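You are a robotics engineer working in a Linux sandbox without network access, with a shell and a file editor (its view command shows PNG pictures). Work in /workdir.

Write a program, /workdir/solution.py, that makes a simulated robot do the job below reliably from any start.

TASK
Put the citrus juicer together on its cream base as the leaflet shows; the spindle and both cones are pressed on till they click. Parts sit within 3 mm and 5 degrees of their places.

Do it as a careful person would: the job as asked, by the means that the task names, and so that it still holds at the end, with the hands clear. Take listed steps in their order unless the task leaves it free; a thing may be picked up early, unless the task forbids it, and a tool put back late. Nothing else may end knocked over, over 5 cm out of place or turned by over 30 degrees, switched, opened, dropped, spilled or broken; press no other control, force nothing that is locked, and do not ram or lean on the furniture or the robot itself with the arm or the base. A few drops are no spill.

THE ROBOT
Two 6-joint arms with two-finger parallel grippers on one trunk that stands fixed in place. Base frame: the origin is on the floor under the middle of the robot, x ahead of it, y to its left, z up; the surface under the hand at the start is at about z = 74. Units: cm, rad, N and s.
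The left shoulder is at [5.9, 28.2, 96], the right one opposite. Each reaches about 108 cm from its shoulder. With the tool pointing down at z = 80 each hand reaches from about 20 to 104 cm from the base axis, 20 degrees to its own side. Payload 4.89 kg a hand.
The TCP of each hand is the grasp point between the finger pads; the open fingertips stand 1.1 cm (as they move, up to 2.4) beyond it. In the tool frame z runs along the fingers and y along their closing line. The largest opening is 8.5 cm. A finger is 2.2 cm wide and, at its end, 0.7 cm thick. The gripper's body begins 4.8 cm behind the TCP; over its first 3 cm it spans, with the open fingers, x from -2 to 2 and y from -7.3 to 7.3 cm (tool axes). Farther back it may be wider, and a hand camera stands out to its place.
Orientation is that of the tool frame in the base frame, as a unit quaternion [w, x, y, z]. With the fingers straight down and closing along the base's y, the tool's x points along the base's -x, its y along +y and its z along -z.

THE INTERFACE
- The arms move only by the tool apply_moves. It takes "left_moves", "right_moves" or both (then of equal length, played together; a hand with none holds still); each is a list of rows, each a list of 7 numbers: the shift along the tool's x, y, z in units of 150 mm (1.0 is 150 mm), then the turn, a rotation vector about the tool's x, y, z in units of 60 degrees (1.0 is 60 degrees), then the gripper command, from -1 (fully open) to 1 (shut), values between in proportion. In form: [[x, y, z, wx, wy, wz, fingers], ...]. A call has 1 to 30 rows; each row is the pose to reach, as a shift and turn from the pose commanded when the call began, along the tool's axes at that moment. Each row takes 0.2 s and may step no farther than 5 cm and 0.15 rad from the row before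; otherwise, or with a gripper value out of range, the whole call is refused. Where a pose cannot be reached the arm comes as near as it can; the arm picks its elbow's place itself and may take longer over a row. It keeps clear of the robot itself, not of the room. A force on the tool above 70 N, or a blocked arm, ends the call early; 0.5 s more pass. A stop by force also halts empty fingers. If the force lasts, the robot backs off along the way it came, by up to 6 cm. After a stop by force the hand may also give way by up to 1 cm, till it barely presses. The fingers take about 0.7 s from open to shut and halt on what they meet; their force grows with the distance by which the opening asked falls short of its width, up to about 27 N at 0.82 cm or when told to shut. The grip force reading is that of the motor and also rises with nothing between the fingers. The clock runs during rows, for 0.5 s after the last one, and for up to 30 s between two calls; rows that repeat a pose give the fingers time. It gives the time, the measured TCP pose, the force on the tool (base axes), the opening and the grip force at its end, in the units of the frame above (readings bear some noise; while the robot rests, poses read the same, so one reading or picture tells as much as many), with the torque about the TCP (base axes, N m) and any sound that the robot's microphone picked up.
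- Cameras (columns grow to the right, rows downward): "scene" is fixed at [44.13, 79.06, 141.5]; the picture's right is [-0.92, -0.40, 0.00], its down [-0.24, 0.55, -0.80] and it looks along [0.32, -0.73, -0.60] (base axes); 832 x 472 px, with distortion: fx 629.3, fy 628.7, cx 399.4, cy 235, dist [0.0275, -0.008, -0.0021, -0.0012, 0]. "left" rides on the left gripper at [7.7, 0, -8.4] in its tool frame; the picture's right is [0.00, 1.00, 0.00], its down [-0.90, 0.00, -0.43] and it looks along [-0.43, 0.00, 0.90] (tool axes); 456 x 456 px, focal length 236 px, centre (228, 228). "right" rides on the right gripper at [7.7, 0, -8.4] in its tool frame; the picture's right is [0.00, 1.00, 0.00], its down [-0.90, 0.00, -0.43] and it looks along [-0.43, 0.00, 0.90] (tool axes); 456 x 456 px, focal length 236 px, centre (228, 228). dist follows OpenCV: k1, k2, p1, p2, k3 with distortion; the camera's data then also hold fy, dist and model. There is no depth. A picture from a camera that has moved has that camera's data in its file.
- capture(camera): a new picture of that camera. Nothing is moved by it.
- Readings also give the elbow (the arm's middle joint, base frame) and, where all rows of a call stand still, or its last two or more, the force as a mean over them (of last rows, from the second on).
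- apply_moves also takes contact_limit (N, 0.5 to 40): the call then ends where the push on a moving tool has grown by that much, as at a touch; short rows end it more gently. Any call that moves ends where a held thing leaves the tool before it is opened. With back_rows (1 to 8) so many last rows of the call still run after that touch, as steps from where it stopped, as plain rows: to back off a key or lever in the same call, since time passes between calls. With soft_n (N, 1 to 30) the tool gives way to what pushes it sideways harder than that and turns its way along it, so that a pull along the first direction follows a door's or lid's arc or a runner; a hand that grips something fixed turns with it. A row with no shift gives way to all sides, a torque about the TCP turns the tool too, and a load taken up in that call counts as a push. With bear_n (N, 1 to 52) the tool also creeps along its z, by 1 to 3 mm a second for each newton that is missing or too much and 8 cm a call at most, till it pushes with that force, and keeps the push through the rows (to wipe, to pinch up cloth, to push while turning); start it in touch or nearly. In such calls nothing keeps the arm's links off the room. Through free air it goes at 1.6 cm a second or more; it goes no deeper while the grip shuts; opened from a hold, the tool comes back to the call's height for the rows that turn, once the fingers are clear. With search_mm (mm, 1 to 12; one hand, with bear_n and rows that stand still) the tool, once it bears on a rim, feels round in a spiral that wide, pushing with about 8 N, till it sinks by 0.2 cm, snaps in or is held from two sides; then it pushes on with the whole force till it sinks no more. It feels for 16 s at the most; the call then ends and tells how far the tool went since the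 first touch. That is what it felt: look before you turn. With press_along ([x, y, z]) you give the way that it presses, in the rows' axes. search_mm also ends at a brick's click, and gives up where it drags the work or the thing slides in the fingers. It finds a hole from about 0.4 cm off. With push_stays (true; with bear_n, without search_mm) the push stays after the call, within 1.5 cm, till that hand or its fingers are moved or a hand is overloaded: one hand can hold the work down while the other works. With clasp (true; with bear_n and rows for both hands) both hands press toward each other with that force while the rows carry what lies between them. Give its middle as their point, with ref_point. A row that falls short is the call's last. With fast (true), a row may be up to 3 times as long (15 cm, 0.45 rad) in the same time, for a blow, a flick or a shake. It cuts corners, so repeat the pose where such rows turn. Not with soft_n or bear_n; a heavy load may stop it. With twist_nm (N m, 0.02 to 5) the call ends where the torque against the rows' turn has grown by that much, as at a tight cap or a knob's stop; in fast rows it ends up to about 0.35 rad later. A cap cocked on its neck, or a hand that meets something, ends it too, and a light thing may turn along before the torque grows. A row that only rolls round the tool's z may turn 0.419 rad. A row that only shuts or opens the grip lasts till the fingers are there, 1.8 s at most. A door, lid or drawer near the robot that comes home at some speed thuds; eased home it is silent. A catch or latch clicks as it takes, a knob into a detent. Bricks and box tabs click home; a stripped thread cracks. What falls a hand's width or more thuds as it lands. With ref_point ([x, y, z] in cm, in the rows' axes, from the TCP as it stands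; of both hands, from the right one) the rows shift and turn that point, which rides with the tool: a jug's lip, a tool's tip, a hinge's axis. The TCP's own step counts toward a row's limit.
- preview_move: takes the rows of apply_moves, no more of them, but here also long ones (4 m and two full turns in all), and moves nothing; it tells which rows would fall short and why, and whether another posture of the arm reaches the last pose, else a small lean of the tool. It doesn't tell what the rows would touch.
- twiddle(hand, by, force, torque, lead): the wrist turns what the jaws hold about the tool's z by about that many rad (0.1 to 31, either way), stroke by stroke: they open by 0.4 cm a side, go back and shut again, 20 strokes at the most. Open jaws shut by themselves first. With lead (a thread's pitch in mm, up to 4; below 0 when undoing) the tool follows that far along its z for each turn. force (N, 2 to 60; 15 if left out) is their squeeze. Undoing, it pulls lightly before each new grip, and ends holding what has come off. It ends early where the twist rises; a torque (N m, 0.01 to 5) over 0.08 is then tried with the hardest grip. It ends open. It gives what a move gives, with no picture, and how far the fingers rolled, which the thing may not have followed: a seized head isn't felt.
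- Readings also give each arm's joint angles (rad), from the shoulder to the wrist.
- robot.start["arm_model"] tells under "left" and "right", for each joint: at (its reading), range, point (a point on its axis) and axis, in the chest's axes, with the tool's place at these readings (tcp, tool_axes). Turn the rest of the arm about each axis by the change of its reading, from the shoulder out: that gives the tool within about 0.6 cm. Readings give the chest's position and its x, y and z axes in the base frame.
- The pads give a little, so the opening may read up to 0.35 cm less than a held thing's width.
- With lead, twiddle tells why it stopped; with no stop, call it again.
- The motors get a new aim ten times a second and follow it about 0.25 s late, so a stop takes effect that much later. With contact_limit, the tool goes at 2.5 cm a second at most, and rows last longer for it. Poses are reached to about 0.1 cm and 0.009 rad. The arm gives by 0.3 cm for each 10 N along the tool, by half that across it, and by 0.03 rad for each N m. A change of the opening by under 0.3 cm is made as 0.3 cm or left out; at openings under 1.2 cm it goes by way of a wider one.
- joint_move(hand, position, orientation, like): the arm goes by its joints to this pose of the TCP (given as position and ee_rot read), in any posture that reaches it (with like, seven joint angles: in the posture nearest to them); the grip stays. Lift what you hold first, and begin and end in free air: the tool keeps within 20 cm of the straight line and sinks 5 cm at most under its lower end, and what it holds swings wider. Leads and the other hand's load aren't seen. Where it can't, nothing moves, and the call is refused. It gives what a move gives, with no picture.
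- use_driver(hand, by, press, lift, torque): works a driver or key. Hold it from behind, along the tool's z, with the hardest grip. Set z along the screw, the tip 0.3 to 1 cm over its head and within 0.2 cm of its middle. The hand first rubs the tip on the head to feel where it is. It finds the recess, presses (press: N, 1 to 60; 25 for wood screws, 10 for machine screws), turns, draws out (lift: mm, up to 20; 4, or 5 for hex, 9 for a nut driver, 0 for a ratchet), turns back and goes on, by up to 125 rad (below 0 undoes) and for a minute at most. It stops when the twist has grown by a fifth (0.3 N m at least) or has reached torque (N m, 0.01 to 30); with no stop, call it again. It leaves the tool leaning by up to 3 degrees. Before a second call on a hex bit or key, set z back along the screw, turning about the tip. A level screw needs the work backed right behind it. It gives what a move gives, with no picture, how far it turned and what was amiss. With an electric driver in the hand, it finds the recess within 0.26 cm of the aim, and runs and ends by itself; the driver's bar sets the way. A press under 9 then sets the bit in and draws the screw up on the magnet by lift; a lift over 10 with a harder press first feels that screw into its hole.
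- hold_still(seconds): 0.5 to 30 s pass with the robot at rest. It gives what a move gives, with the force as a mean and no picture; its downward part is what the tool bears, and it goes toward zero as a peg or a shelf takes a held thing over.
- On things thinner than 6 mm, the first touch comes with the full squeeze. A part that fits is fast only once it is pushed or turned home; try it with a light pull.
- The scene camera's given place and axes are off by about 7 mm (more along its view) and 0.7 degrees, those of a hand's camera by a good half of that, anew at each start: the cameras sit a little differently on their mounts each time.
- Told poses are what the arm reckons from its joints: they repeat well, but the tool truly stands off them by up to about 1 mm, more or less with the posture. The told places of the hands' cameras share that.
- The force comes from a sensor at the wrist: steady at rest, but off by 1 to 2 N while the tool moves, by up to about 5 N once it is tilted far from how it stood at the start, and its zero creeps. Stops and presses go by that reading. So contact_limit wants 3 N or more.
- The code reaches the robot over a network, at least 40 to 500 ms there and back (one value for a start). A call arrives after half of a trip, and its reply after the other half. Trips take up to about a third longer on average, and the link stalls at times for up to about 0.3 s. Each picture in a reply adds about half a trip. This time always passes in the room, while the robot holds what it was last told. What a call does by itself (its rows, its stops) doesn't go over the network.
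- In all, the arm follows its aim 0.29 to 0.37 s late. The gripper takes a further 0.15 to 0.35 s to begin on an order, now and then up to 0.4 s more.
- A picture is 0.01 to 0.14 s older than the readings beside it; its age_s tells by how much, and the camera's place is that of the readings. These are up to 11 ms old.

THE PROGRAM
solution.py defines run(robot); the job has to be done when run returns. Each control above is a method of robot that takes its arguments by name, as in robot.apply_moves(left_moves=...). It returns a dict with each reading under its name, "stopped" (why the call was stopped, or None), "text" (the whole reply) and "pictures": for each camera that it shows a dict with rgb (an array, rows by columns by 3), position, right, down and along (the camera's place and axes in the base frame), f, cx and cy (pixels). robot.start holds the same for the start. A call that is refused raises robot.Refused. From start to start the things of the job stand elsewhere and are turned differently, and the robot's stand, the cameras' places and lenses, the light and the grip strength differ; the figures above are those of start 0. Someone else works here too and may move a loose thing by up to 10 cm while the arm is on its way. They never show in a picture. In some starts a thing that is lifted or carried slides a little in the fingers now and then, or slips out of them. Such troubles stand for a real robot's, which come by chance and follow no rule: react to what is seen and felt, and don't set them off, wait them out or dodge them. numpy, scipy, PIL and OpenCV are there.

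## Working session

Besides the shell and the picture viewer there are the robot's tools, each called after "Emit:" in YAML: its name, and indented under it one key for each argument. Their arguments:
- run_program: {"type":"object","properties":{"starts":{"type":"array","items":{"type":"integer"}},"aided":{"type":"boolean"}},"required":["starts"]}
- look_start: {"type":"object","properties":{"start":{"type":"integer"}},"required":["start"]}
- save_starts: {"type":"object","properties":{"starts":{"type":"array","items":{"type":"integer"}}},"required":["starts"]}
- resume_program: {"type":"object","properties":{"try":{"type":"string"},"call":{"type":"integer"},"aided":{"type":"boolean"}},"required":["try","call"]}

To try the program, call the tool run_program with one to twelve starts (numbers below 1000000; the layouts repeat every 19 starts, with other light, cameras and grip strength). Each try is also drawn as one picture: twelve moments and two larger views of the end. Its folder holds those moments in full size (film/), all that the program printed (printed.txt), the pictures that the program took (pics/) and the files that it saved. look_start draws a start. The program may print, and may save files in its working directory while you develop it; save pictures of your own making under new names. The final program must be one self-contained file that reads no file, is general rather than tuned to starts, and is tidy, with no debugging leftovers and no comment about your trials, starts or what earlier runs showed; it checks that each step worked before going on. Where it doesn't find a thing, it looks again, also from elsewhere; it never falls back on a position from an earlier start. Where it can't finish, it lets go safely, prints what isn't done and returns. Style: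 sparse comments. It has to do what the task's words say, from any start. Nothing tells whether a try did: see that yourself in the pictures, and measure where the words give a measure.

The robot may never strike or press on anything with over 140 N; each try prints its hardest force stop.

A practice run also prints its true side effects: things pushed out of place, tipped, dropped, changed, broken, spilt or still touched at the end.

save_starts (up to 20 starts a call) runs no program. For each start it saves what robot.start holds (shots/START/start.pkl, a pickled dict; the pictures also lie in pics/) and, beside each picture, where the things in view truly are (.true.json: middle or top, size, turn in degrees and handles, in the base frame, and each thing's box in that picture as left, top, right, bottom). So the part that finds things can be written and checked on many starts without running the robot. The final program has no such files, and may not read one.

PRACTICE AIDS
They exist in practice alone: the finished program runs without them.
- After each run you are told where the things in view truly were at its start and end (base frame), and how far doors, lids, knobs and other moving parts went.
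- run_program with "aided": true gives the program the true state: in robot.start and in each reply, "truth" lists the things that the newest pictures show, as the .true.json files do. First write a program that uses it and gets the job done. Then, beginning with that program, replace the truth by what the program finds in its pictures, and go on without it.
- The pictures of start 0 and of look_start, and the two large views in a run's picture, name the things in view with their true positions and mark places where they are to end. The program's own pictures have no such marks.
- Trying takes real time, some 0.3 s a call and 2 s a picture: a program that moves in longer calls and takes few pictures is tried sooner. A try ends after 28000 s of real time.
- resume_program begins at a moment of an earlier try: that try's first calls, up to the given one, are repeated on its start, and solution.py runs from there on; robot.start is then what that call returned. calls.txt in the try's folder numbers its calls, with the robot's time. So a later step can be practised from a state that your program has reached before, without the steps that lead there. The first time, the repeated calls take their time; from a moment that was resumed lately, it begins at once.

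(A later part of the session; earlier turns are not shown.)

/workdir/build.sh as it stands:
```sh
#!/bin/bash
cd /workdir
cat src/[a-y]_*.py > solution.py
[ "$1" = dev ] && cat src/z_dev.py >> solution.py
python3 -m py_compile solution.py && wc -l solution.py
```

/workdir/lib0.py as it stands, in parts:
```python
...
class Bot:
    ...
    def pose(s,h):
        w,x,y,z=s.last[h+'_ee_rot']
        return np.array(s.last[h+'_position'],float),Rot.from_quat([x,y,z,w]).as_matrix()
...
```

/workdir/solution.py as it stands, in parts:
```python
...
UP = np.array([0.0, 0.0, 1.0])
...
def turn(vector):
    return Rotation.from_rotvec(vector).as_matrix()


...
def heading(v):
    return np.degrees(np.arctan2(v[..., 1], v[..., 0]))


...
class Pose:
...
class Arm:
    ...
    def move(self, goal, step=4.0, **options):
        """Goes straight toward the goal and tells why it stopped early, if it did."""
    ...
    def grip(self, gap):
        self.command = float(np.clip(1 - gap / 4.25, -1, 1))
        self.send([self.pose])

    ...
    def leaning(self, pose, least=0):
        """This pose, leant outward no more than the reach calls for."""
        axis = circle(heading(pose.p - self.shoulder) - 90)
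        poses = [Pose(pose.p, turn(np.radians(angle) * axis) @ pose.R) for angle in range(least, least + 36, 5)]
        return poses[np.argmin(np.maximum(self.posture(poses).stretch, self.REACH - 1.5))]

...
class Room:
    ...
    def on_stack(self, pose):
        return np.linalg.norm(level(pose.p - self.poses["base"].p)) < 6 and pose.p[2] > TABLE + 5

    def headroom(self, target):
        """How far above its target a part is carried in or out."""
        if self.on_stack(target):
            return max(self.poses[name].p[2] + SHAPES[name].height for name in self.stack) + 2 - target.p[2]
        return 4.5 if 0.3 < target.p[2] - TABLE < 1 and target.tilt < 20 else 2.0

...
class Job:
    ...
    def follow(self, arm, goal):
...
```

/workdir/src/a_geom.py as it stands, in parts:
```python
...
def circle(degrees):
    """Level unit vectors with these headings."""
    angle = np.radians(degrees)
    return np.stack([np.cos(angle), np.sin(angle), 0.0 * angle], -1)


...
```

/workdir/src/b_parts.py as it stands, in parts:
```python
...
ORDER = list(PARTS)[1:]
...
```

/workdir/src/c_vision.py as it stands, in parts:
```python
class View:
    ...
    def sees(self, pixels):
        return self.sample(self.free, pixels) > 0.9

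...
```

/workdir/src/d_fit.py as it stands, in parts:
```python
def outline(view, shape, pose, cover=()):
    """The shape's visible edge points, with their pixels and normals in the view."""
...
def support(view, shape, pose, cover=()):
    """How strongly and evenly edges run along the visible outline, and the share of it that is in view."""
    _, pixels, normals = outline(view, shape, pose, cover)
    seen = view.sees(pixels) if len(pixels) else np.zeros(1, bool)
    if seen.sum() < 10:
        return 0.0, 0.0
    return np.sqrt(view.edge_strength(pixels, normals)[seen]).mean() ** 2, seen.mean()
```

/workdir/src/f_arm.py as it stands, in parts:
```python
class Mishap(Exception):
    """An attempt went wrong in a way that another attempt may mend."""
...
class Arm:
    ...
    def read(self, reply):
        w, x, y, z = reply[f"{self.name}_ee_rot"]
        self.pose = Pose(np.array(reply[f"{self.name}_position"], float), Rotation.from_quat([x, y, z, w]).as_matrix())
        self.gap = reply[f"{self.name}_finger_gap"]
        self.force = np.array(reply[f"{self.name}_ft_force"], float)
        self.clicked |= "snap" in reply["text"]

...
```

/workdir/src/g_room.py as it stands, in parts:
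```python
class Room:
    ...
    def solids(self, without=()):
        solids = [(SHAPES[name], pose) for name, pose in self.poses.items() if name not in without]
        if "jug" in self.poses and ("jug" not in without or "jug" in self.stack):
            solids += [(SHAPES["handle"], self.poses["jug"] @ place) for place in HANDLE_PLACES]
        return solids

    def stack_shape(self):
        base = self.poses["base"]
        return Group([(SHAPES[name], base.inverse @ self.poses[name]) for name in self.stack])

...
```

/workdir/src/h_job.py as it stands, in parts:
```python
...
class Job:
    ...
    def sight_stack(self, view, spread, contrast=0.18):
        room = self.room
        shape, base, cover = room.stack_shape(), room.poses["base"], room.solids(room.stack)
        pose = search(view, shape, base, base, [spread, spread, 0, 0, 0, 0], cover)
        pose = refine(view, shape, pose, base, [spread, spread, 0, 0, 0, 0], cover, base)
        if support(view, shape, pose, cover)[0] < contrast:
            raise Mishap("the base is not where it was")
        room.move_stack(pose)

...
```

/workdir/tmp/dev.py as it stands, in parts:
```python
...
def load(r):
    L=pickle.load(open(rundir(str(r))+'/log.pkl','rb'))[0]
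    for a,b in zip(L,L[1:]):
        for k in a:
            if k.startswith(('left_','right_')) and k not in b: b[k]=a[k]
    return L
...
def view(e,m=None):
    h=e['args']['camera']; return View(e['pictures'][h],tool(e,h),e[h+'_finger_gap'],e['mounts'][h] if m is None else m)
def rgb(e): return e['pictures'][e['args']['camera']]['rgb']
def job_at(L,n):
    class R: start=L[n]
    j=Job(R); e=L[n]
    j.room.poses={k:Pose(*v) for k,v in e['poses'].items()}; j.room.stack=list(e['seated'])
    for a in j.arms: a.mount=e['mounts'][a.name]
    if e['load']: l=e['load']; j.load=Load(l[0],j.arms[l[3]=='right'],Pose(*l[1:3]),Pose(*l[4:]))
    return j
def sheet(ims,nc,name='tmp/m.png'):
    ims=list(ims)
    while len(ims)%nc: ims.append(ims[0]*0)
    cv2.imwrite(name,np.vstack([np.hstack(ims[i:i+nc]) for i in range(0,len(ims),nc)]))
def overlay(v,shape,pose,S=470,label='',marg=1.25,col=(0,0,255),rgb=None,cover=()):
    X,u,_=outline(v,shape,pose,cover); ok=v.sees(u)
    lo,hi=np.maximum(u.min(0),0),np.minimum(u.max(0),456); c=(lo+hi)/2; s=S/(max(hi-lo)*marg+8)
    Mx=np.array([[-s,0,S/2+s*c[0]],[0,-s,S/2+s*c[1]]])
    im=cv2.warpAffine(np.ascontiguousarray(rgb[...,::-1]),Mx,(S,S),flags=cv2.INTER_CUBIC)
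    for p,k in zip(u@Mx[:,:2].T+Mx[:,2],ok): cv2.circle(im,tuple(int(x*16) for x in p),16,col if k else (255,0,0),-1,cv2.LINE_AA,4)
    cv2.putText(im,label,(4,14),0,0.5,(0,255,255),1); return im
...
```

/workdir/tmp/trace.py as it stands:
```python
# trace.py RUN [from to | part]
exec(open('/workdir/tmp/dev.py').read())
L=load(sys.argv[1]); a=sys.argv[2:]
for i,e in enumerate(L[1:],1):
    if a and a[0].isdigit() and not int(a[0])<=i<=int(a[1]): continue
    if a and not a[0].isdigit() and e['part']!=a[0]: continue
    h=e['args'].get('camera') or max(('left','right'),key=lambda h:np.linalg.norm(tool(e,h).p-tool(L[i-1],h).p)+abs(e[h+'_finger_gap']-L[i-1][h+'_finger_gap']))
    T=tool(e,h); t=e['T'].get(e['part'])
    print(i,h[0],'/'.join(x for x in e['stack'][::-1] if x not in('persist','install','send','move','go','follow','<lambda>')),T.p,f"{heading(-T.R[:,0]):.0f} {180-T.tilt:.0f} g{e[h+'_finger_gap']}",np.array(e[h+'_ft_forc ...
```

Emit:
run_program:
  starts: [28,29,30,31,32,33,34,35,36,37]
  aided: true

```text
start 28: the program ran to its end; ended at 522 s after 281 calls; force stops 0; side effects: none; picture: runs/015_start28/film.png
truly, at the start (base frame, cm): juicer base middle [80.4, 9.6, 78.6], turned -85.0 degrees; juice jug middle [93.6, 46.2, 77.2], turned 100.0 degrees; fine sieve middle [69.1, 27.4, 75.2], turned 90.0 degrees; pulp basket middle [80.9, -10.9, 75.7], turned -98.0 degrees; pulp paddle middle [65.0, -24.7, 75.6], turned 70.0 degrees; dome lid middle [90.3, -32.3, 79.0], turned -13.0 degrees; drive spindle middle [69.7, 42.5, 80.0], turned -96.0 degrees; small cone middle [95.3, -2.1, 75.8], turned 59.0 degrees; large cone middle [102.6, 12.7, 76.8], turned -4.0 degrees; spindle block middle [69.7, 42.5, 75.7], turned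 -96.0 degrees
truly, at the end (base frame, cm): juicer base middle [80.4, 9.6, 78.6], turned -85.0 degrees; juice jug middle [80.3, 7.4, 84.2], turned -92.0 degrees; fine sieve middle [80.4, 9.6, 86.7], turned 80.0 degrees; pulp basket middle [80.4, 9.6, 88.0], turned -68.0 degrees; pulp paddle middle [79.4, 10.2, 88.7], turned 150.0 degrees; dome lid middle [80.3, 9.5, 93.9], turned 17.0 degrees; large cone middle [80.4, 9.6, 93.4], turned 6.0 degrees; spindle block middle [69.7, 42.5, 75.7], turned -96.0 degrees

start 29: the program ran to its end; ended at 555 s after 292 calls; force stops 0; side effects: none; picture: runs/015_start29/film.png
truly, at the start (base frame, cm): juicer base middle [71.7, -1.4, 78.6], turned -88.0 degrees; juice jug middle [89.3, 40.3, 77.2], turned -134.0 degrees; fine sieve middle [66.0, 18.0, 75.2], turned -86.0 degrees; pulp basket middle [72.8, -19.6, 75.7], turned 171.0 degrees; pulp paddle middle [93.9, -13.4, 75.6], turned 166.0 degrees; dome lid middle [91.4, -29.4, 79.0], turned -83.0 degrees; drive spindle middle [67.7, 31.4, 80.0], turned -113.0 degrees; small cone middle [88.8, 0.2, 75.8], turned 161.0 degrees; large cone middle [78.9, 21.8, 76.8], turned 165.0 degrees; spindle block middle [67.7, 31.4, 75.7], turned -113.0 degrees
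truly, at the end (base frame, cm): juicer base middle [71.7, -1.4, 78.6], turned -88.0 degrees; juice jug middle [71.7, -3.6, 84.2], turned -90.0 degrees; fine sieve middle [71.7, -1.4, 86.7], turned -82.0 degrees; pulp basket middle [71.7, -1.4, 88.0], turned 141.0 degrees; pulp paddle middle [70.7, -0.9, 88.7], turned 151.0 degrees; dome lid middle [71.6, -1.3, 93.9], turned -63.0 degrees; large cone middle [71.7, -1.4, 93.4], turned 158.0 degrees; spindle block middle [67.7, 31.4, 75.7], turned -113.0 degrees
sieve: it slipped out of the hand

start 30: the program ran to its end; ended at 483 s after 281 calls; force stops 0; side effects: none; picture: runs/015_start30/film.png
truly, at the start (base frame, cm): juicer base middle [75.0, 4.9, 78.6], turned -89.0 degrees; juice jug middle [89.2, 43.6, 77.2], turned 120.0 degrees; fine sieve middle [67.6, 25.1, 75.2], turned 88.0 degrees; pulp basket middle [69.1, -12.3, 75.7], turned 78.0 degrees; pulp paddle middle [75.6, -29.1, 75.6], turned -179.0 degrees; dome lid middle [92.0, -24.0, 79.0], turned -94.0 degrees; drive spindle middle [72.5, 38.4, 80.0], turned -94.0 degrees; small cone middle [96.3, 5.2, 75.8], turned -19.0 degrees; large cone middle [92.9, -3.1, 76.8], turned 85.0 degrees; spindle block middle [72.5, 38.4, 75.7], turned -94.0 degrees
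truly, at the end (base frame, cm): juicer base middle [75.0, 4.9, 78.6], turned -89.0 degrees; juice jug middle [75.0, 2.8, 84.2], turned -91.0 degrees; fine sieve middle [75.1, 4.9, 86.7], turned 69.0 degrees; pulp basket middle [75.1, 5.0, 88.0], turned 88.0 degrees; pulp paddle middle [74.0, 5.5, 88.7], turned 152.0 degrees; dome lid middle [75.0, 5.0, 93.9], turned -74.0 degrees; small cone middle [75.0, 4.9, 92.2], turned 10.0 degrees; large cone middle [75.0, 4.9, 93.4], turned 84.0 degrees; spindle block middle [72.5, 38.4, 75.7], turned -94.0 degrees

start 31: the program ran to its end; ended at 490 s after 260 calls; force stops 0; side effects: none; picture: runs/015_start31/film.png
truly, at the start (base frame, cm): juicer base middle [66.8, -5.8, 78.6], turned -179.0 degrees; juice jug middle [86.4, 25.1, 77.2], turned 98.0 degrees; fine sieve middle [67.4, 12.7, 75.2], turned 180.0 degrees; pulp basket middle [69.0, -22.5, 75.7], turned 1.0 degrees; pulp paddle middle [63.0, -39.6, 75.6], turned 26.0 degrees; dome lid middle [79.1, -46.7, 79.0], turned 90.0 degrees; drive spindle middle [60.5, 25.7, 80.0], turned -113.0 degrees; small cone middle [88.1, -6.9, 75.8], turned -173.0 degrees; large cone middle [79.2, 4.1, 76.8], turned 92.0 degrees; spindle block middle [60.5, 25.7, 75.7], turned -113.0 degrees
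truly, at the end (base frame, cm): juicer base middle [66.8, -5.8, 78.6], turned -179.0 degrees; juice jug middle [66.8, -8.0, 84.2], turned -92.0 degrees; pulp basket middle [66.8, -5.9, 88.0], turned 50.0 degrees; pulp paddle middle [67.7, -5.3, 88.7], turned 30.0 degrees; dome lid middle [66.9, -5.9, 93.9], turned 120.0 degrees; large cone middle [66.8, -5.8, 93.4], turned 82.0 degrees; spindle block middle [60.5, 25.7, 75.7], turned -113.0 degrees

start 32: the program ran to its end; ended at 436 s after 257 calls; force stops 0; side effects: none; picture: runs/015_start32/film.png
truly, at the start (base frame, cm): juicer base middle [76.0, 0.0, 78.6], turned -90.0 degrees; juice jug middle [88.3, 39.1, 77.2], turned 162.0 degrees; fine sieve middle [71.3, 17.3, 75.2], turned -171.0 degrees; pulp basket middle [63.5, -17.4, 75.7], turned 89.0 degrees; pulp paddle middle [79.2, -29.2, 75.6], turned -67.0 degrees; dome lid middle [96.7, -33.7, 79.0], turned 105.0 degrees; drive spindle middle [65.8, 30.9, 80.0], turned -93.0 degrees; small cone middle [93.3, -7.0, 75.8], turned -17.0 degrees; large cone middle [92.0, 12.2, 76.8], turned -137.0 degrees; spindle block middle [65.8, 30.9, 75.7], turned -93.0 degrees
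truly, at the end (base frame, cm): juicer base middle [76.0, 0.0, 78.6], turned -90.0 degrees; juice jug middle [76.0, -2.2, 84.2], turned -92.0 degrees; fine sieve middle [76.0, 0.0, 86.7], turned 178.0 degrees; pulp basket middle [76.0, 0.0, 88.0], turned 99.0 degrees; pulp paddle middle [76.0, -1.1, 88.7], turned -91.0 degrees; dome lid middle [76.0, 0.0, 93.9], turned 125.0 degrees; large cone middle [76.0, 0.0, 93.4], turned -147.0 degrees; spindle block middle [65.8, 30.9, 75.7], turned -93.0 degrees

start 33: the program ran to its end; ended at 417 s after 258 calls; force stops 0; side effects: none; picture: runs/015_start33/film.png
truly, at the start (base frame, cm): juicer base middle [69.6, 4.7, 78.6], turned -179.0 degrees; juice jug middle [87.4, 43.5, 77.2], turned 102.0 degrees; fine sieve middle [84.1, 22.8, 75.2], turned -110.0 degrees; pulp basket middle [65.9, -16.4, 75.7], turned 3.0 degrees; pulp paddle middle [63.6, -31.9, 75.6], turned 37.0 degrees; dome lid middle [91.0, -18.2, 79.0], turned -85.0 degrees; drive spindle middle [62.4, 26.9, 80.0], turned -103.0 degrees; small cone middle [94.3, 3.9, 75.8], turned 99.0 degrees; large cone middle [84.8, -2.5, 76.8], turned -91.0 degrees; spindle block middle [62.4, 26.9, 75.7], turned -103.0 degrees
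truly, at the end (base frame, cm): juicer base middle [69.6, 4.7, 78.6], turned -179.0 degrees; juice jug middle [69.6, 2.5, 84.2], turned -91.0 degrees; fine sieve middle [69.6, 4.7, 86.7], turned -130.0 degrees; pulp basket middle [69.5, 4.7, 88.0], turned 23.0 degrees; pulp paddle middle [70.5, 5.3, 88.7], turned 30.0 degrees; dome lid middle [69.5, 4.7, 93.9], turned -64.0 degrees; small cone middle [69.6, 4.7, 92.2], turned 99.0 degrees; large cone middle [69.6, 4.7, 93.4], turned -81.0 degrees; spindle block middle [62.4, 26.9, 75.7], turned -103.0 degrees

start 34: the program ran to its end; ended at 530 s after 321 calls; force stops 0; side effects: none; picture: runs/015_start34/film.png
truly, at the start (base frame, cm): juicer base middle [69.9, -4.7, 78.6], turned -84.0 degrees; juice jug middle [87.0, 21.8, 77.2], turned 81.0 degrees; fine sieve middle [70.5, 12.5, 75.2], turned -90.0 degrees; pulp basket middle [73.6, -23.7, 75.7], turned -64.0 degrees; pulp paddle middle [50.2, -33.1, 75.6], turned 51.0 degrees; dome lid middle [86.6, -45.2, 79.0], turned 92.0 degrees; drive spindle middle [65.1, 24.7, 80.0], turned -89.0 degrees; small cone middle [87.4, -8.1, 75.8], turned 109.0 degrees; large cone middle [53.0, 9.0, 76.8], turned 173.0 degrees; spindle block middle [65.1, 24.7, 75.7], turned -89.0 degrees
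truly, at the end (base frame, cm): juicer base middle [69.9, -4.7, 78.6], turned -84.0 degrees; juice jug middle [69.8, -6.8, 84.2], turned -91.0 degrees; fine sieve middle [69.9, -4.6, 86.7], turned -100.0 degrees; pulp basket middle [69.9, -4.7, 88.0], turned -35.0 degrees; dome lid middle [69.9, -4.6, 93.9], turned 123.0 degrees; drive spindle middle [69.9, -4.7, 86.5], turned -118.0 degrees; small cone middle [69.9, -4.7, 92.2], turned 99.0 degrees
lid: the base is not where it was
lid: the base is not where it was

start 35: the program ran to its end; ended at 486 s after 303 calls; force stops 0; side effects: none; picture: runs/015_start35/film.png
truly, at the start (base frame, cm): juicer base middle [77.9, 4.1, 78.6], turned -87.0 degrees; juice jug middle [94.9, 37.8, 77.2], turned 87.0 degrees; fine sieve middle [70.4, 24.0, 75.2], turned 177.0 degrees; pulp basket middle [74.9, -15.8, 75.7], turned -100.0 degrees; pulp paddle middle [76.7, -34.3, 75.6], turned 153.0 degrees; dome lid middle [99.4, -23.5, 79.0], turned -73.0 degrees; drive spindle middle [75.9, 38.1, 80.0], turned -92.0 degrees; small cone middle [92.1, 1.5, 75.8], turned -18.0 degrees; large cone middle [92.0, 23.0, 76.8], turned -87.0 degrees; spindle block middle [75.9, 38.1, 75.7], turned -92.0 degrees
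truly, at the end (base frame, cm): juicer base middle [77.9, 4.1, 78.6], turned -87.0 degrees; juice jug middle [77.9, 1.9, 84.2], turned -92.0 degrees; fine sieve middle [77.9, 4.2, 86.7], turned 157.0 degrees; pulp basket middle [77.9, 4.1, 88.0], turned -91.0 degrees; pulp paddle middle [77.0, 4.6, 88.7], turned 149.0 degrees; dome lid middle [77.9, 4.1, 93.9], turned -63.0 degrees; large cone middle [77.9, 4.1, 93.4], turned -108.0 degrees
jug: it is not where it was

start 36: the program ran to its end; ended at 517 s after 284 calls; force stops 0; side effects: none; picture: runs/015_start36/film.png
truly, at the start (base frame, cm): juicer base middle [80.3, 5.1, 78.6], turned -93.0 degrees; juice jug middle [90.0, 38.5, 77.2], turned 81.0 degrees; fine sieve middle [80.5, 22.5, 75.2], turned -90.0 degrees; pulp basket middle [82.8, -14.6, 75.7], turned -86.0 degrees; pulp paddle middle [75.7, -35.5, 75.6], turned 0.0 degrees; dome lid middle [103.2, -32.9, 79.0], turned -116.0 degrees; drive spindle middle [75.1, 40.4, 80.0], turned -80.0 degrees; small cone middle [66.5, -7.9, 75.8], turned -84.0 degrees; large cone middle [61.5, 4.1, 76.8], turned -131.0 degrees; spindle block middle [75.1, 40.4, 75.7], turned -80.0 degrees
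truly, at the end (base frame, cm): juicer base middle [80.3, 5.1, 78.6], turned -93.0 degrees; juice jug middle [80.3, 2.9, 84.2], turned -91.0 degrees; fine sieve middle [80.3, 5.1, 86.7], turned -110.0 degrees; pulp basket middle [80.3, 5.1, 88.0], turned -86.0 degrees; pulp paddle middle [81.3, 5.6, 88.7], turned 30.0 degrees; dome lid middle [80.3, 5.0, 93.9], turned -96.0 degrees; large cone middle [80.3, 5.1, 93.4], turned -131.0 degrees; spindle block middle [75.1, 40.4, 75.7], turned -80.0 degrees
jug: it is not where it was

start 37: the program ran to its end; ended at 472 s after 272 calls; force stops 0; side effects: none; picture: runs/015_start37/film.png
truly, at the start (base frame, cm): juicer base middle [68.3, 5.1, 78.6], turned -91.0 degrees; juice jug middle [73.7, 48.5, 77.2], turned -4.0 degrees; fine sieve middle [70.5, 23.0, 75.2], turned -76.0 degrees; pulp basket middle [59.9, -12.6, 75.7], turned 8.0 degrees; pulp paddle middle [52.7, -30.6, 75.6], turned 179.0 degrees; dome lid middle [80.4, -32.0, 79.0], turned -22.0 degrees; drive spindle middle [57.1, 31.2, 80.0], turned -92.0 degrees; small cone middle [81.7, 5.8, 75.8], turned -105.0 degrees; large cone middle [88.5, 18.0, 76.8], turned 112.0 degrees; spindle block middle [57.1, 31.2, 75.7], turned -92.0 degrees
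truly, at the end (base frame, cm): juicer base middle [68.3, 5.1, 78.6], turned -91.0 degrees; juice jug middle [68.3, 3.0, 84.2], turned -90.0 degrees; fine sieve middle [68.4, 5.1, 86.7], turned -96.0 degrees; pulp basket middle [68.4, 5.1, 88.0], turned 28.0 degrees; pulp paddle middle [67.3, 5.8, 88.7], turned 148.0 degrees; dome lid middle [68.3, 5.1, 93.9], turned 8.0 degrees; large cone middle [68.3, 5.1, 93.4], turned 101.0 degrees; spindle block middle [57.1, 31.2, 75.7], turned -92.0 degrees
jug: it is not where it was
```

```bash
cd /workdir && timeout 400 python3 tmp/drops.py $(ls runs | grep ^015) | cut -c1-170; timeout 100 python3 tmp/trace.py 015_start34 lid | cut -c1-150 | head -60
```

```text
==
  015_start28
==
  015_start29
  DROP 108 sieve put_on/bring/travel tool [66.1  18.04 97.72]->[68.87  8.29 97.78] from [66.07 17.94 74.17] to [67.7 12.6 75.2] tilt 0
  SLIDE 143 sieve [ 0.01 -0.02 -0.02] err [ 0.11 -0.05  0.25] tilt 0.3/0
  SLIDE 169 basket [ 0.01 -0.02  0.47] err [ 0.03 -0.    0.16] tilt 0.2/0
  CATCH 195 paddle 0.8
==
  015_start30
==
  015_start31
  SLIDE 83 spindle [0.02 0.05 0.1 ] err [ 0.22  0.12 -0.07] tilt 0.3/0
  SLIDE 216 large cone [-0.09  0.03  0.34] err [ 0.22  0.   -0.3 ] tilt 0.5/0
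==
  015_start32
==
  015_start33
==
  015_start34
==
  015_start35
  MOVE 72 jug [94.9 37.8 77.2]->[95.8 41.9 77.3] put_on/pick
  MOVE 74 jug [96.  43.  77.2]->[96.4 44.8 77.2] find_again/find_stack/look_from/travel
==
  015_start36
  MOVE 51 jug [90.  38.5 77.2]->[93.3 35.7 77.2] put_on/pick
  MOVE 52 jug [93.3 35.7 77.2]->[95.  34.4 77.2] put_on/pick/sight/look
  MOVE 53 jug [95.  34.4 77.2]->[97.2 32.5 77.2] find_again/find_stack/look_from/travel
  SLIDE 85 jug [-0.04 -0.   -0.35] err [ 0.1  -0.02  0.31] tilt 0.5/0
==
  015_start37
  MOVE 49 jug [73.7 48.5 77.2]->[78.8 49.  77.2] put_on/pick
227 r put_on/travel [ 70.05  -4.5  102.72] 20 0 g7.28 [ 1.  0. -1.] (array([ 86.6, -45.2,  74. ]), 0)
228 r put_on/look [ 70.05  -4.5  102.72] 20 0 g7.28 [ 1.  0. -1.] (array([ 86.6, -45.2,  74. ]), 0)
229 r put_on/pick/grip [ 70.04  -4.48 102.76] 20 0 g4.28 [ 1.  0. -0.] (array([ 86.6, -45.2,  74. ]), 0)
230 r put_on/pick/travel [ 86.52 -45.23 102.99] -10 0 g4.28 [0. 0. 0.] (array([ 86.6, -45.2,  74. ]), 0)
231 r put_on/pick/travel [ 86.65 -45.06  90.87] -10 0 g4.28 [ 0.  1. -0.] (array([ 86.6, -45.2,  74. ]), 0)
232 r put_on/pick/sight/look [ 86.65 -45.06  90.87] -10 0 g4.28 [ 0.  1. -0.] (array([ 86.6, -45.2,  74. ]), 0)
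233 r put_on/pick [ 86.64 -45.18  87.74] -10 0 g4.28 [ 1.  0. -0.] (array([ 86.6, -45.2,  74. ]), 0)
234 r put_on/pick/sight/look [ 86.64 -45.18  87.74] -10 0 g4.28 [ 1.  0. -0.] (array([ 86.6, -45.2,  74. ]), 0)
235 r put_on/pick [ 86.75 -45.17  87.9 ] -10 0 g4.28 [ 1.  0. -0.] (array([ 86.6, -45.2,  74. ]), 0)
236 r put_on/pick [ 86.7  -45.05  84.87] -10 0 g4.28 [ 1.  0. -0.] (array([ 86.6, -45.2,  74. ]), 0)
237 r put_on/pick/sight/look [ 86.7  -45.05  84.87] -10 0 g4.28 [ 1.  0. -0.] (array([ 86.6, -45.2,  74. ]), 0)
238 r put_on/pick/grip [ 86.71 -45.04  84.92] -10 0 g2.51 [1. 1. 0.] (array([ 86.7, -45. ,  74. ]), 0)
239 r put_on/pick [ 86.73 -45.04  86.81] -10 0 g2.51 [ 1. -0. -1.] (array([ 86.7, -45.1,  75.9]), 0)
240 r put_on/bring/travel [ 86.81 -45.1  109.7 ] -10 0 g2.51 [ 1.  0. -1.] (array([ 86.8, -45.1,  98.8]), 0)
241 r put_on/bring/travel [ 69.86  -4.58 109.8 ] 20 0 g2.51 [ 1.  0. -0.] (array([69.8, -4.6, 98.9]), 0)
242 r put_on/bring/look [ 69.86  -4.58 109.8 ] 20 0 g2.51 [ 1.  0. -0.] (array([69.8, -4.5, 98.9]), 0)
243 r free_hands [ 86.61 -45.22 109.83] -10 0 g2.51 [ 1.  0. -0.] (array([ 86.5, -45.3,  98.9]), 1)
244 r free_hands [ 86.77 -45.2   88.38] -10 1 g2.51 [ 1.  0. -0.] (array([ 86.7, -45.3,  77.5]), 1)
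245 r free_hands/set_down/lower [ 86.6 -45.1  88.3] -11 0 g2.51 [ 1.  0. -1.] (array([ 86.5, -45.1,  77.3]), 0)
246 r free_hands/set_down/lower [ 86.69 -45.25  84.95] -10 0 g2.51 [0. 0. 1.] (array([ 86.6, -45.3,  74. ]), 0) stopped in row 16 (right hand): the fo
247 r free_hands/set_down/release/grip [ 86.68 -45.25  84.95] -10 0 g4.03 [ 1.  0. -0.] (array([ 86.6, -45.3,  74. ]), 0)
248 r free_hands/set_down/release [ 86.65 -45.25  88.8 ] -10 0 g4.03 [ 0.  0. -1.] (array([ 86.6, -45.3,  74. ]), 0)
249 r find_again/find_stack/look_from/travel [ 86.66 -45.17 109.94] -10 0 g4.03 [ 1.  0. -1.] (array([ 86.6, -45.3,  74. ]), 0)
250 r find_again/find_stack/look_from/travel [ 70.02  -4.47 109.84] 30 0 g4.03 [ 1.  0. -0.] (array([ 86.6, -45.3,  74. ]), 0)
251 r find_again/find_stack/look_from/grip [ 70.02  -4.49 109.85] 30 0 g8.53 [ 1.  0. -0.] (array([ 86.6, -45.3,  74. ]), 0)
252 r find_again/find_stack/look_from/look [ 70.02  -4.49 109.85] 30 0 g8.53 [ 1.  0. -0.] (array([ 86.6, -45.3,  74. ]), 0)
253 r find_again/find_stack/look_from/travel [ 69.95  -4.53 106.98] 30 0 g8.53 [ 1.  0. -0.] (array([ 86.6, -45.3,  74. ]), 0)
254 r find_again/find_stack/look_from/look [ 69.95  -4.53 106.98] 30 0 g8.53 [ 1.  0. -0.] (array([ 86.6, -45.3,  74. ]), 0)
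255 r find_again/find/look_from/travel [ 69.97  -4.55 107.85] 30 0 g8.53 [ 1.  1. -0.] (array([ 86.6, -45.3,  74. ]), 0)
256 r find_again/find/look_from/travel [ 84.11 -29.94 108.05] 0 14 g8.53 [ 1.  0. -0.] (array([ 86.6, -45.3,  74. ]), 0)
257 r find_again/find/look_from/look [ 84.11 -29.94 108.05] 0 14 g8.53 [ 1.  0. -0.] (array([ 86.6, -45.3,  74. ]), 0)
258 r find_again/find/look_from/travel [ 84.06 -29.91 111.95] 0 14 g8.53 [ 0. -0. -1.] (array([ 86.6, -45.3,  74. ]), 0)
259 r find_again/find/look_from/travel [ 66.01 -35.97 111.99] -0 8 g8.53 [ 0. -0. -0.] (array([ 86.6, -45.3,  74. ]), 0)
260 r find_again/find/look_from/look [ 66.01 -35.97 111.99] -0 8 g8.53 [ 0. -0. -0.] (array([ 86.6, -45.3,  74. ]), 0)
261 r put_on/travel [ 70.03  -4.65 111.85] 20 0 g8.53 [ 1.  1. -0.] (array([ 86.6, -45.3,  74. ]), 0)
262 r put_on/travel [ 70.    -4.4  102.79] 20 0 g8.53 [ 1.  0. -0.] (array([ 86.6, -45.3,  74. ]), 0)
263 r put_on/look [ 70.    -4.4  102.79] 20 0 g8.53 [ 1.  0. -0.] (array([ 86.6, -45.3,  74. ]), 0)
264 r put_on/pick/grip [ 70.    -4.4  102.78] 20 0 g4.28 [ 1.  1. -0.] (array([ 86.6, -45.3,  74. ]), 0)
265 r put_on/pick/travel [ 86.53 -45.07 102.77] -10 0 g4.28 [ 1.  0. -1.] (array([ 86.6, -45.3,  74. ]), 0)
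266 r put_on/pick/travel [ 86.57 -45.19  90.89] -10 0 g4.28 [ 1.  0. -0.] (array([ 86.6, -45.3,  74. ]), 0)
267 r put_on/pick/sight/look [ 86.57 -45.19  90.89] -10 0 g4.28 [ 1.  0. -0.] (array([ 86.6, -45.3,  74. ]), 0)
268 r put_on/pick [ 86.72 -45.25  87.79] -10 0 g4.28 [ 1.  0. -1.] (array([ 86.6, -45.3,  74. ]), 0)
269 r put_on/pick/sight/look [ 86.72 -45.25  87.79] -10 0 g4.28 [ 1.  0. -1.] (array([ 86.6, -45.3,  74. ]), 0)
270 r put_on/pick [ 86.75 -45.14  87.83] -10 0 g4.28 [ 1.  0. -0.] (array([ 86.6, -45.3,  74. ]), 0)
271 r put_on/pick [ 86.74 -45.24  84.94] -10 0 g4.28 [1. 1. 0.] (array([ 86.6, -45.3,  74. ]), 0)
272 r put_on/pick/sight/look [ 86.74 -45.24  84.94] -10 0 g4.28 [1. 1. 0.] (array([ 86.6, -45.3,  74. ]), 0)
273 r put_on/pick/grip [ 86.76 -45.24  84.93] -10 0 g2.51 [ 1.  0. -0.] (array([ 86.6, -45.3,  74. ]), 0)
274 r put_on/pick [ 86.73 -45.22  86.87] -10 0 g2.51 [ 1.  0. -1.] (array([ 86.6, -45.3,  75.9]), 0)
275 r put_on/bring/travel [ 86.75 -45.33 109.64] -10 0 g2.51 [ 0.  0. -2.] (array([ 86.6, -45.3,  98.7]), 0)
276 r put_on/bring/travel [ 70.05  -4.46 109.97] 20 0 g2.51 [ 1.  0. -1.] (array([70. , -4.5, 99. ]), 0)
277 r put_on/bring/look [ 70.05  -4.46 109.97] 20 0 g2.51 [ 1.  0. -1.] (array([69.9, -4.5, 99.1]), 0)
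278 r free_hands [ 86.73 -45.22 109.82] -10 0 g2.51 [ 1.  1. -0.] (array([ 86.6, -45.2,  98.9]), 0)
279 r free_hands [ 86.75 -45.23  88.36] -10 0 g2.51 [ 1.  0. -1.] (array([ 86.6, -45.2,  77.4]), 0)
280 r free_hands/set_down/lower [ 86.73 -45.22  88.32] -9 1 g2.51 [ 0.  0. -1.] (array([ 86.6, -45.3,  77.4]), 1)
281 r free_hands/set_down/lower [ 86.74 -45.21  84.93] -10 0 g2.51 [1. 1. 0.] (array([ 86.6, -45.2,  74. ]), 0) stopped in row 16 (right hand): the fo
282 r free_hands/set_down/release/grip [ 86.74 -45.22  84.93] -10 0 g4.03 [ 1.  0. -0.] (array([ 86.6, -45.2,  74. ]), 0)
283 r free_hands/set_down/release [ 86.71 -45.2   88.8 ] -10 0 g4.03 [ 1.  0. -0.] (array([ 86.6, -45.2,  74. ]), 0)
284 r find_again/find_stack/look_from/travel [ 86.77 -45.23 109.94] -10 0 g4.03 [ 1.  0. -0.] (array([ 86.6, -45.2,  74. ]), 0)
285 r find_again/find_stack/look_from/travel [ 70.02  -4.46 110.02] 65 0 g4.03 [ 1.  0. -0.] (array([ 86.6, -45.2,  74. ]), 0)
286 r find_again/find_stack/look_from/grip [ 70.    -4.45 110.05] 65 0 g8.53 [1. 0. 0.] (array([ 86.6, -45.2,  74. ]), 0)
```

```bash
cd /workdir && cat > tmp/stackfit.py <<'EOF'
exec(open('/workdir/tmp/dev.py').read())
D={k:[] for k in ORDER}; ims=[]
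for r in sorted(glob.glob('runs/01[45]_start*')):
    L=load(r)
    for i,e in enumerate(L[:-1]):
        k=e['part']
        if e['call']=='capture' and e['stack'][1]=='bring' and e['stack'][2]=='put_on':
            j=job_at(L,i+1); room=j.room; v=view(e)
            if k not in room.poses: continue
            shape,base,cover=room.stack_shape(),room.poses['base'],room.solids(room.stack)
            s,sh=support(v,shape,base,cover); n=v.sees(outline(v,shape,base,cover)[1]).sum()
            w=max(support(v,shape,base+d,cover)[0] for d in 3*circle(np.arange(0,360,60)))
            D[k].append((s,n,w))
            if r.endswith('015_start34') and k=='lid' or (k=='lid' and len(ims)<1): ims.append(overlay(v,shape,base,S=400,label=f'{s:.2f} {n}',rgb=rgb(e),cover=cover,marg=1.8))
for k,d in D.items():
    d=np.array(d); print(k,'support',np.sort(d[:,0])[[0,1,2,3,len(d)//2]],'n',np.sort(d[:,1])[[0,1,2,len(d)//2]],'wrong',np.sort(d[:,2])[[len(d)//2,-2,-1]])
sheet(ims[:4],4)
EOF
timeout 550 python3 tmp/stackfit.py
```

```text
jug support [0.13 0.22 0.24 0.26 0.36] n [195. 203. 203. 230.] wrong [0.03 0.04 0.04]
spindle support [0.36 0.36 0.39 0.42 0.44] n [508. 516. 518. 548.] wrong [0.02 0.03 0.03]
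sieve support [0.45 0.54 0.54 0.55 0.66] n [ 42.  45.  66. 108.] wrong [0.19 0.3  0.41]
basket support [0.67 0.68 0.69 0.7  0.72] n [55. 57. 59. 91.] wrong [0.23 0.32 0.4 ]
paddle support [0.57 0.58 0.58 0.59 0.63] n [477. 500. 502. 551.] wrong [0.07 0.09 0.09]
small cone support [0.49 0.53 0.57 0.57 0.61] n [383. 399. 415. 551.] wrong [0.07 0.08 0.08]
large cone support [0.56 0.59 0.6  0.63 0.67] n [381. 387. 402. 460.] wrong [0.07 0.08 0.09]
lid support [0.   0.   0.37 0.6  0.71] n [  4.   9.  14. 134.] wrong [0.39 0.66 0.82]
```

View /workdir/tmp/m.png

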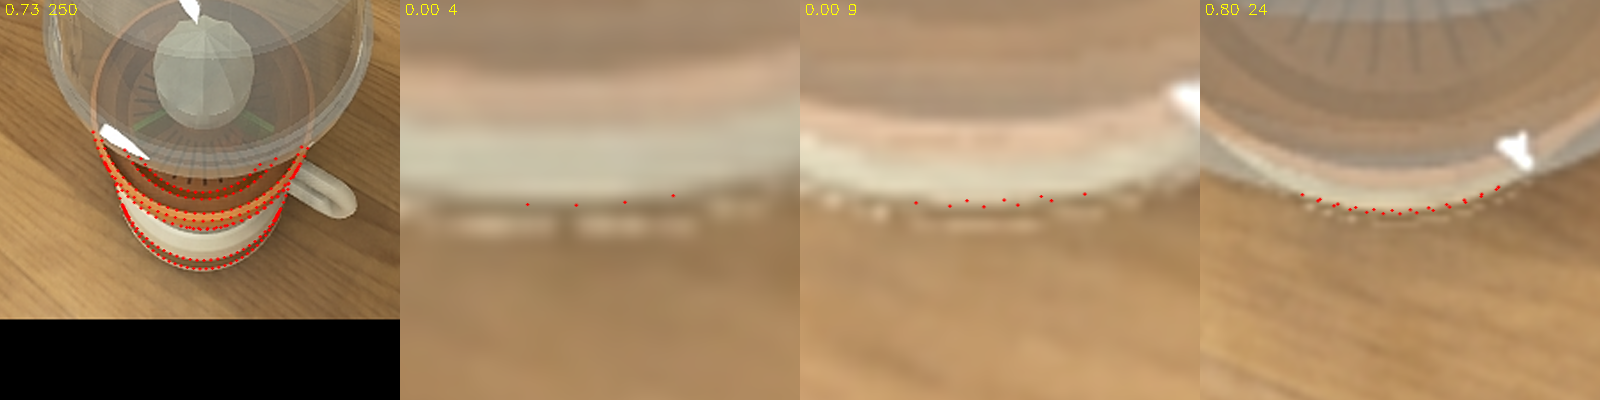

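```bash
cd /workdir && python3 - <<'EOF'
def sub(path, a, b):
    s=open(path).read(); assert s.count(a)==1,(path,a,s.count(a)); open(path,'w').write(s.replace(a,b))
p='src/h_job.py'
sub(p,'''room.poses["base"], room.solids(room.stack)
''','''room.poses["base"], room.solids((*room.stack, "lid"))
''')
sub(p,'''        if support(view, shape, pose, cover)[0] < contrast:
            raise Mishap("the base is not where it was")
''','''        strength, share = support(view, shape, pose, cover)
        if strength < contrast and (share or not self.load):
            raise Mishap("the base is not where it was")
''')
sub('tmp/stackfit.py','room.solids(room.stack)','room.solids((*room.stack,"lid"))')
sub('tmp/stackfit.py',"e['stack'][2]=='put_on':","e['stack'][2]=='put_on' and k=='lid':")
sub('tmp/stackfit.py',"for k,d in D.items():","for k,d in [('lid',D['lid'])]:")
EOF
timeout 550 python3 tmp/stackfit.py; ./build.sh dev
```

```text
lid support [0.29 0.31 0.31 0.32 0.36] n [481. 484. 486. 535.] wrong [0.05 0.08 0.09]
1282 solution.py
```

```bash
cd /workdir && timeout 560 python3 tmp/drops.py $(ls runs | grep '^01[0234]') 2>&1 | grep DROP | cut -c1-190
```

```text
(no output)
```

```bash
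cd /workdir && for r in $(ls runs | grep '^01[234]'); do timeout 60 python3 tmp/drops.py $r 2>/dev/null | grep DROP | cut -c1-190; done
```

```text
  DROP 66 jug put_on/pick tool [86.84 29.54 77.21]->[86.83 29.53 79.38] from [86.89 29.53 74.  ] to [86.7 27.4 77.2] tilt 0
  DROP 88 jug put_on/bring/travel tool [86.91 29.75 79.17]->[86.88 29.74 88.2 ] from [86.86 29.7  73.98] to [86.2 29.1 77.2] tilt 0
  DROP 214 large cone put_on/bring/travel tool [93.18  8.67 78.62]->[93.1   8.72 96.79] from [93.24  8.49 74.08] to [88.7 24.7 76.3] tilt 125
  DROP 112 sieve put_on/bring/travel tool [85.42 14.1  79.06]->[85.51 14.08 89.83] from [85.43 14.06 74.  ] to [85.4 14.6 75.2] tilt 0
  DROP 106 sieve put_on/pick tool [82.56 23.03 77.21]->[82.57 23.02 79.18] from [82.59 23.04 74.03] to [82.6 23.  75.2] tilt 0
  DROP 271 lid put_on/bring/travel tool [ 88.59 -28.01  86.94]->[ 88.57 -28.02 100.74] from [ 88.76 -27.96  73.98] to [ 88.2 -27.6  79. ] tilt 0
  DROP 132 basket put_on/pick tool [59.57 -6.19 77.28]->[59.54 -6.17 79.3 ] from [59.56 -6.2  74.11] to [59.5 -6.2 75.7] tilt 0
  DROP 175 basket put_on/bring/travel tool [ 73.07 -22.63  79.16]->[ 73.02 -22.79  89.6 ] from [ 72.85 -19.75  73.96] to [ 73.9 -23.2  75.7] tilt 0
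  DROP 227 paddle put_on/bring/travel tool [ 94.71 -13.91  80.84]->[ 94.77 -13.93  91.87] from [ 95.02 -13.81  73.99] to [ 93.  -13.5  75.6] tilt 0
  DROP 255 paddle put_on/bring/travel tool [ 93.84 -13.84  80.91]->[ 93.74 -13.86  99.27] from [ 94.12 -13.79  73.98] to [ 97.7 -11.3  75.6] tilt 0
  DROP 457 lid free_hands tool [ 61.56  -7.85 108.28]->[ 89.33 -28.13 108.34] from [ 91.43 -29.5   73.95] to [ 80.6 -29.4  79. ] tilt 0
  DROP 180 small cone put_on/bring/travel tool [92.94 -7.21 78.85]->[92.97 -7.21 96.18] from [93.35 -7.02 73.96] to [94.2 -6.3 75.8] tilt 0
  DROP 54 small cone make_handy/put_aside/bring/travel tool [91.84  1.92 78.8 ]->[91.85  1.96 86.96] from [92.15  1.62 73.96] to [97.1  4.2 75.8] tilt 0
```

```bash
cd /workdir && cat > src/z_drop.txt <<'EOF'

# ---- dev only: the hand lets go of parts on purpose, to practise the recovery
DROP = {PLAN}
_bring=Job.bring
def bring(self,target):
    load=self.load; arm=load.arm
    if not hasattr(self,'rng'): self.rng=np.random.default_rng(int(abs(self.room.poses['base'].p[0])*1e5)%100000)
    if DROP.get(load.name) and self.room.on_stack(target):
        (lo,hi),tilt=DROP.pop(load.name); rng=self.rng
        goal=target@load.held.inverse+(self.room.headroom(target)+0.5)*UP
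        top=arm.pose+(goal.p[2]-arm.pose.p[2])*UP; u=rng.uniform(lo,hi)
        p=arm.pose+min(u,1)*(top.p-arm.pose.p)+max(u-1,0)*(goal.p-top.p)
        self.follow(arm,arm.leaning(p))
        arm.move(Pose(arm.pose.p,turn(np.radians(rng.uniform(0.3,1)*tilt)*circle(heading(arm.pose.p-arm.shoulder)-90+rng.uniform(-90,90)))@arm.pose.R))
        arm.grip(arm.gap+1); arm.grip(0)
        raise Mishap('dev drop')
    return _bring(self,target)
Job.bring=bring
EOF
cat > drop.sh <<'EOF'
#!/bin/bash
cd /workdir; ./build.sh dev; sed "s/{PLAN}/$1/" src/z_drop.txt >> solution.py; python3 -m py_compile solution.py
EOF
chmod +x drop.sh; ./drop.sh "{'spindle':((0.3,1.2),8),'large cone':((0.4,1.2),25),'small cone':((0.4,1.2),25)}"
```

```text
1282 solution.py
```

Emit:
run_program:
  starts: [38,39,40,41]
  aided: true

```text
start 38: the program ran to its end; ended at 475 s after 290 calls; force stops 0; side effects: none; picture: runs/016_start38/film.png
truly, at the start (base frame, cm): juicer base middle [76.0, 5.0, 78.6], turned -90.0 degrees; juice jug middle [87.1, 27.2, 77.2], turned -86.0 degrees; fine sieve middle [67.4, 24.4, 75.2], turned -112.0 degrees; pulp basket middle [78.0, -12.5, 75.7], turned -69.0 degrees; pulp paddle middle [66.9, -31.0, 75.6], turned 151.0 degrees; dome lid middle [88.5, -30.8, 79.0], turned -174.0 degrees; drive spindle middle [72.1, 40.1, 80.0], turned -83.0 degrees; small cone middle [50.1, -17.5, 75.8], turned 115.0 degrees; large cone middle [89.9, 3.3, 76.8], turned 24.0 degrees; spindle block middle [72.1, 40.1, 75.7], turned -83.0 degrees
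truly, at the end (base frame, cm): juicer base middle [76.0, 5.0, 78.6], turned -90.0 degrees; juice jug middle [76.0, 2.8, 84.2], turned -88.0 degrees; fine sieve middle [67.4, 24.4, 75.2], turned -112.0 degrees; pulp basket middle [78.0, -12.5, 75.7], turned -69.0 degrees; pulp paddle middle [66.9, -31.0, 75.6], turned 151.0 degrees; dome lid middle [88.5, -30.8, 79.0], turned -174.0 degrees; drive spindle middle [78.0, 31.0, 74.9], turned -125.0 degrees; small cone middle [50.1, -17.5, 75.8], turned 115.0 degrees; large cone middle [60.0, -6.0, 76.8], turned 34.0 degrees; spindle block middle [72.1, 40.1, 75.7], turned -83.0 degrees
spindle: dev drop
spindle: the base is not where it was
spindle: the base is not where it was
spindle: the base is not where it was
spindle: the base is not where it was
spindle: the base is not where it was
spindle: the base is not where it was
spindle: it cannot be taken from where it is
spindle: the base is not where it was
spindle: the base is not where it was
spindle: the base is not where it was
spindle: the base is not where it was
spindle: the base is not where it was
spindle: the base is not where it was
Stopped: the spindle would not go on. Not put on: spindle, sieve, basket, paddle, small cone, large cone, lid.

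start 39: the program ran to its end; ended at 741 s after 414 calls; force stops 0; side effects: none; picture: runs/016_start39/film.png
truly, at the start (base frame, cm): juicer base middle [76.2, 11.5, 78.6], turned -89.0 degrees; juice jug middle [91.3, 42.2, 77.2], turned 82.0 degrees; fine sieve middle [73.9, 30.1, 75.2], turned -90.0 degrees; pulp basket middle [59.5, -6.1, 75.7], turned -99.0 degrees; pulp paddle middle [72.6, -34.6, 75.6], turned 16.0 degrees; dome lid middle [91.2, -11.5, 79.0], turned 27.0 degrees; drive spindle middle [59.4, 36.8, 80.0], turned -58.0 degrees; small cone middle [85.7, 25.7, 75.8], turned -22.0 degrees; large cone middle [93.2, 8.6, 76.8], turned -85.0 degrees; spindle block middle [59.4, 36.8, 75.7], turned -58.0 degrees
truly, at the end (base frame, cm): juicer base middle [76.2, 11.5, 78.6], turned -89.0 degrees; juice jug middle [76.2, 9.4, 84.2], turned -90.0 degrees; fine sieve middle [73.9, 30.1, 75.2], turned -90.0 degrees; pulp basket middle [59.5, -6.1, 75.7], turned -99.0 degrees; pulp paddle middle [72.6, -34.6, 75.6], turned 16.0 degrees; dome lid middle [91.2, -11.5, 79.0], turned 27.0 degrees; drive spindle middle [63.7, 45.5, 74.9], turned 25.0 degrees; small cone middle [85.7, 25.7, 75.8], turned -22.0 degrees; large cone middle [93.2, 8.6, 76.8], turned -85.0 degrees; spindle block middle [59.4, 36.8, 75.7], turned -58.0 degrees
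spindle: dev drop
spindle: stopped in row 7 (left hand): the force on the tool changed by as much as was asked; the commanded pose now lies on the row's line, as far along as the tool got
spindle: stopped in row 7 (left hand): the force on the tool changed by as much as was asked; the commanded pose now lies on the row's line, as far along as the tool got
spindle: stopped in row 7 (left hand): the force on the tool changed by as much as was asked; the commanded pose now lies on the row's line, as far along as the tool got
spindle: stopped in row 7 (left hand): the force on the tool changed by as much as was asked; the commanded pose now lies on the row's line, as far along as the tool got
spindle: stopped in row 7 (left hand): the force on the tool changed by as much as was asked; the commanded pose now lies on the row's line, as far along as the tool got
spindle: stopped in row 7 (left hand): the force on the tool changed by as much as was asked; the commanded pose now lies on the row's line, as far along as the tool got
spindle: stopped in row 7 (left hand): the force on the tool changed by as much as was asked; the commanded pose now lies on the row's line, as far along as the tool got
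spindle: stopped in row 7 (left hand): the force on the tool changed by as much as was asked; the commanded pose now lies on the row's line, as far along as the tool got
spindle: stopped in row 7 (left hand): the force on the tool changed by as much as was asked; the commanded pose now lies on the row's line, as far along as the tool got
spindle: stopped in row 7 (left hand): the force on the tool changed by as much as was asked; the commanded pose now lies on the row's line, as far along as the tool got
spindle: stopped in row 7 (left hand): the force on the tool changed by as much as was asked; the commanded pose now lies on the row's line, as far along as the tool got
spindle: stopped in row 7 (left hand): the force on the tool changed by as much as was asked; the commanded pose now lies on the row's line, as far along as the tool got
spindle: stopped in row 7 (left hand): the force on the tool changed by as much as was asked; the commanded pose now lies on the row's line, as far along as the tool got
Stopped: the spindle would not go on. Not put on: spindle, sieve, basket, paddle, small cone, large cone, lid.

start 40: the program ran to its end; ended at 613 s after 321 calls; force stops 0; side effects: none; picture: runs/016_start40/film.png
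truly, at the start (base frame, cm): juicer base middle [71.1, -4.4, 78.6], turned -161.0 degrees; juice jug middle [88.2, 37.8, 77.2], turned 74.0 degrees; fine sieve middle [77.1, 17.3, 75.2], turned -95.0 degrees; pulp basket middle [54.7, -27.1, 75.7], turned 166.0 degrees; pulp paddle middle [75.0, -28.4, 75.6], turned -144.0 degrees; dome lid middle [91.0, -16.9, 79.0], turned -11.0 degrees; drive spindle middle [62.6, 19.9, 80.0], turned -93.0 degrees; small cone middle [93.0, 18.9, 75.8], turned 0.0 degrees; large cone middle [91.3, -0.5, 76.8], turned -149.0 degrees; spindle block middle [62.6, 19.9, 75.7], turned -93.0 degrees
truly, at the end (base frame, cm): juicer base middle [71.1, -4.4, 78.6], turned -161.0 degrees; juice jug middle [71.0, -6.6, 84.2], turned -91.0 degrees; fine sieve middle [77.1, 17.3, 75.2], turned -95.0 degrees; pulp basket middle [54.7, -27.1, 75.7], turned 166.0 degrees; pulp paddle middle [75.0, -28.4, 75.6], turned -144.0 degrees; dome lid middle [91.0, -16.9, 79.0], turned -11.0 degrees; drive spindle middle [68.3, 9.9, 74.9], turned -36.0 degrees; small cone middle [93.0, 18.9, 75.8], turned 0.0 degrees; large cone middle [91.3, -0.5, 76.8], turned -149.0 degrees
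spindle: dev drop
spindle: it cannot be taken from where it is
spindle: it cannot be taken from where it is
spindle: it cannot be taken from where it is
spindle: it cannot be taken from where it is
spindle: it cannot be taken from where it is
spindle: it cannot be taken from where it is
spindle: it cannot be taken from where it is
spindle: it cannot be taken from where it is
spindle: it cannot be taken from where it is
spindle: it cannot be taken from where it is
spindle: it cannot be taken from where it is
spindle: it cannot be taken from where it is
spindle: it cannot be taken from where it is
Stopped: the spindle would not go on. Not put on: spindle, sieve, basket, paddle, small cone, large cone, lid.

start 41: the program ran to its end; ended at 1128 s after 652 calls; force stops 0; side effects: none; picture: runs/016_start41/film.png
truly, at the start (base frame, cm): juicer base middle [81.0, 10.0, 78.6], turned -90.0 degrees; juice jug middle [94.5, 39.1, 77.2], turned 4.0 degrees; fine sieve middle [73.1, 27.3, 75.2], turned 90.0 degrees; pulp basket middle [77.8, -10.0, 75.7], turned 158.0 degrees; pulp paddle middle [71.5, -29.6, 75.6], turned 24.0 degrees; dome lid middle [98.2, -16.0, 79.0], turned -64.0 degrees; drive spindle middle [78.2, 40.9, 80.0], turned -99.0 degrees; small cone middle [100.6, 4.0, 75.8], turned 56.0 degrees; large cone middle [95.2, 24.2, 76.8], turned 170.0 degrees; spindle block middle [78.2, 40.9, 75.7], turned -99.0 degrees
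truly, at the end (base frame, cm): juicer base middle [81.0, 10.0, 78.6], turned -90.0 degrees; juice jug middle [81.0, 7.8, 84.2], turned -90.0 degrees; fine sieve middle [80.9, 9.9, 86.7], turned 78.0 degrees; pulp basket middle [80.9, 10.0, 88.0], turned -172.0 degrees; pulp paddle middle [82.0, 10.5, 88.7], turned 29.0 degrees; dome lid middle [80.9, 9.9, 93.9], turned -44.0 degrees; drive spindle middle [81.0, 10.0, 86.5], turned 85.0 degrees; small cone middle [81.0, 10.0, 92.2], turned -98.0 degrees; large cone middle [81.0, 10.0, 93.4], turned -107.0 degrees
spindle: dev drop
spindle: the base is not where it was
spindle: the base is not where it was
spindle: the base is not where it was
spindle: the base is not where it was
spindle: it cannot be taken from where it is
small cone: dev drop
large cone: dev drop
```

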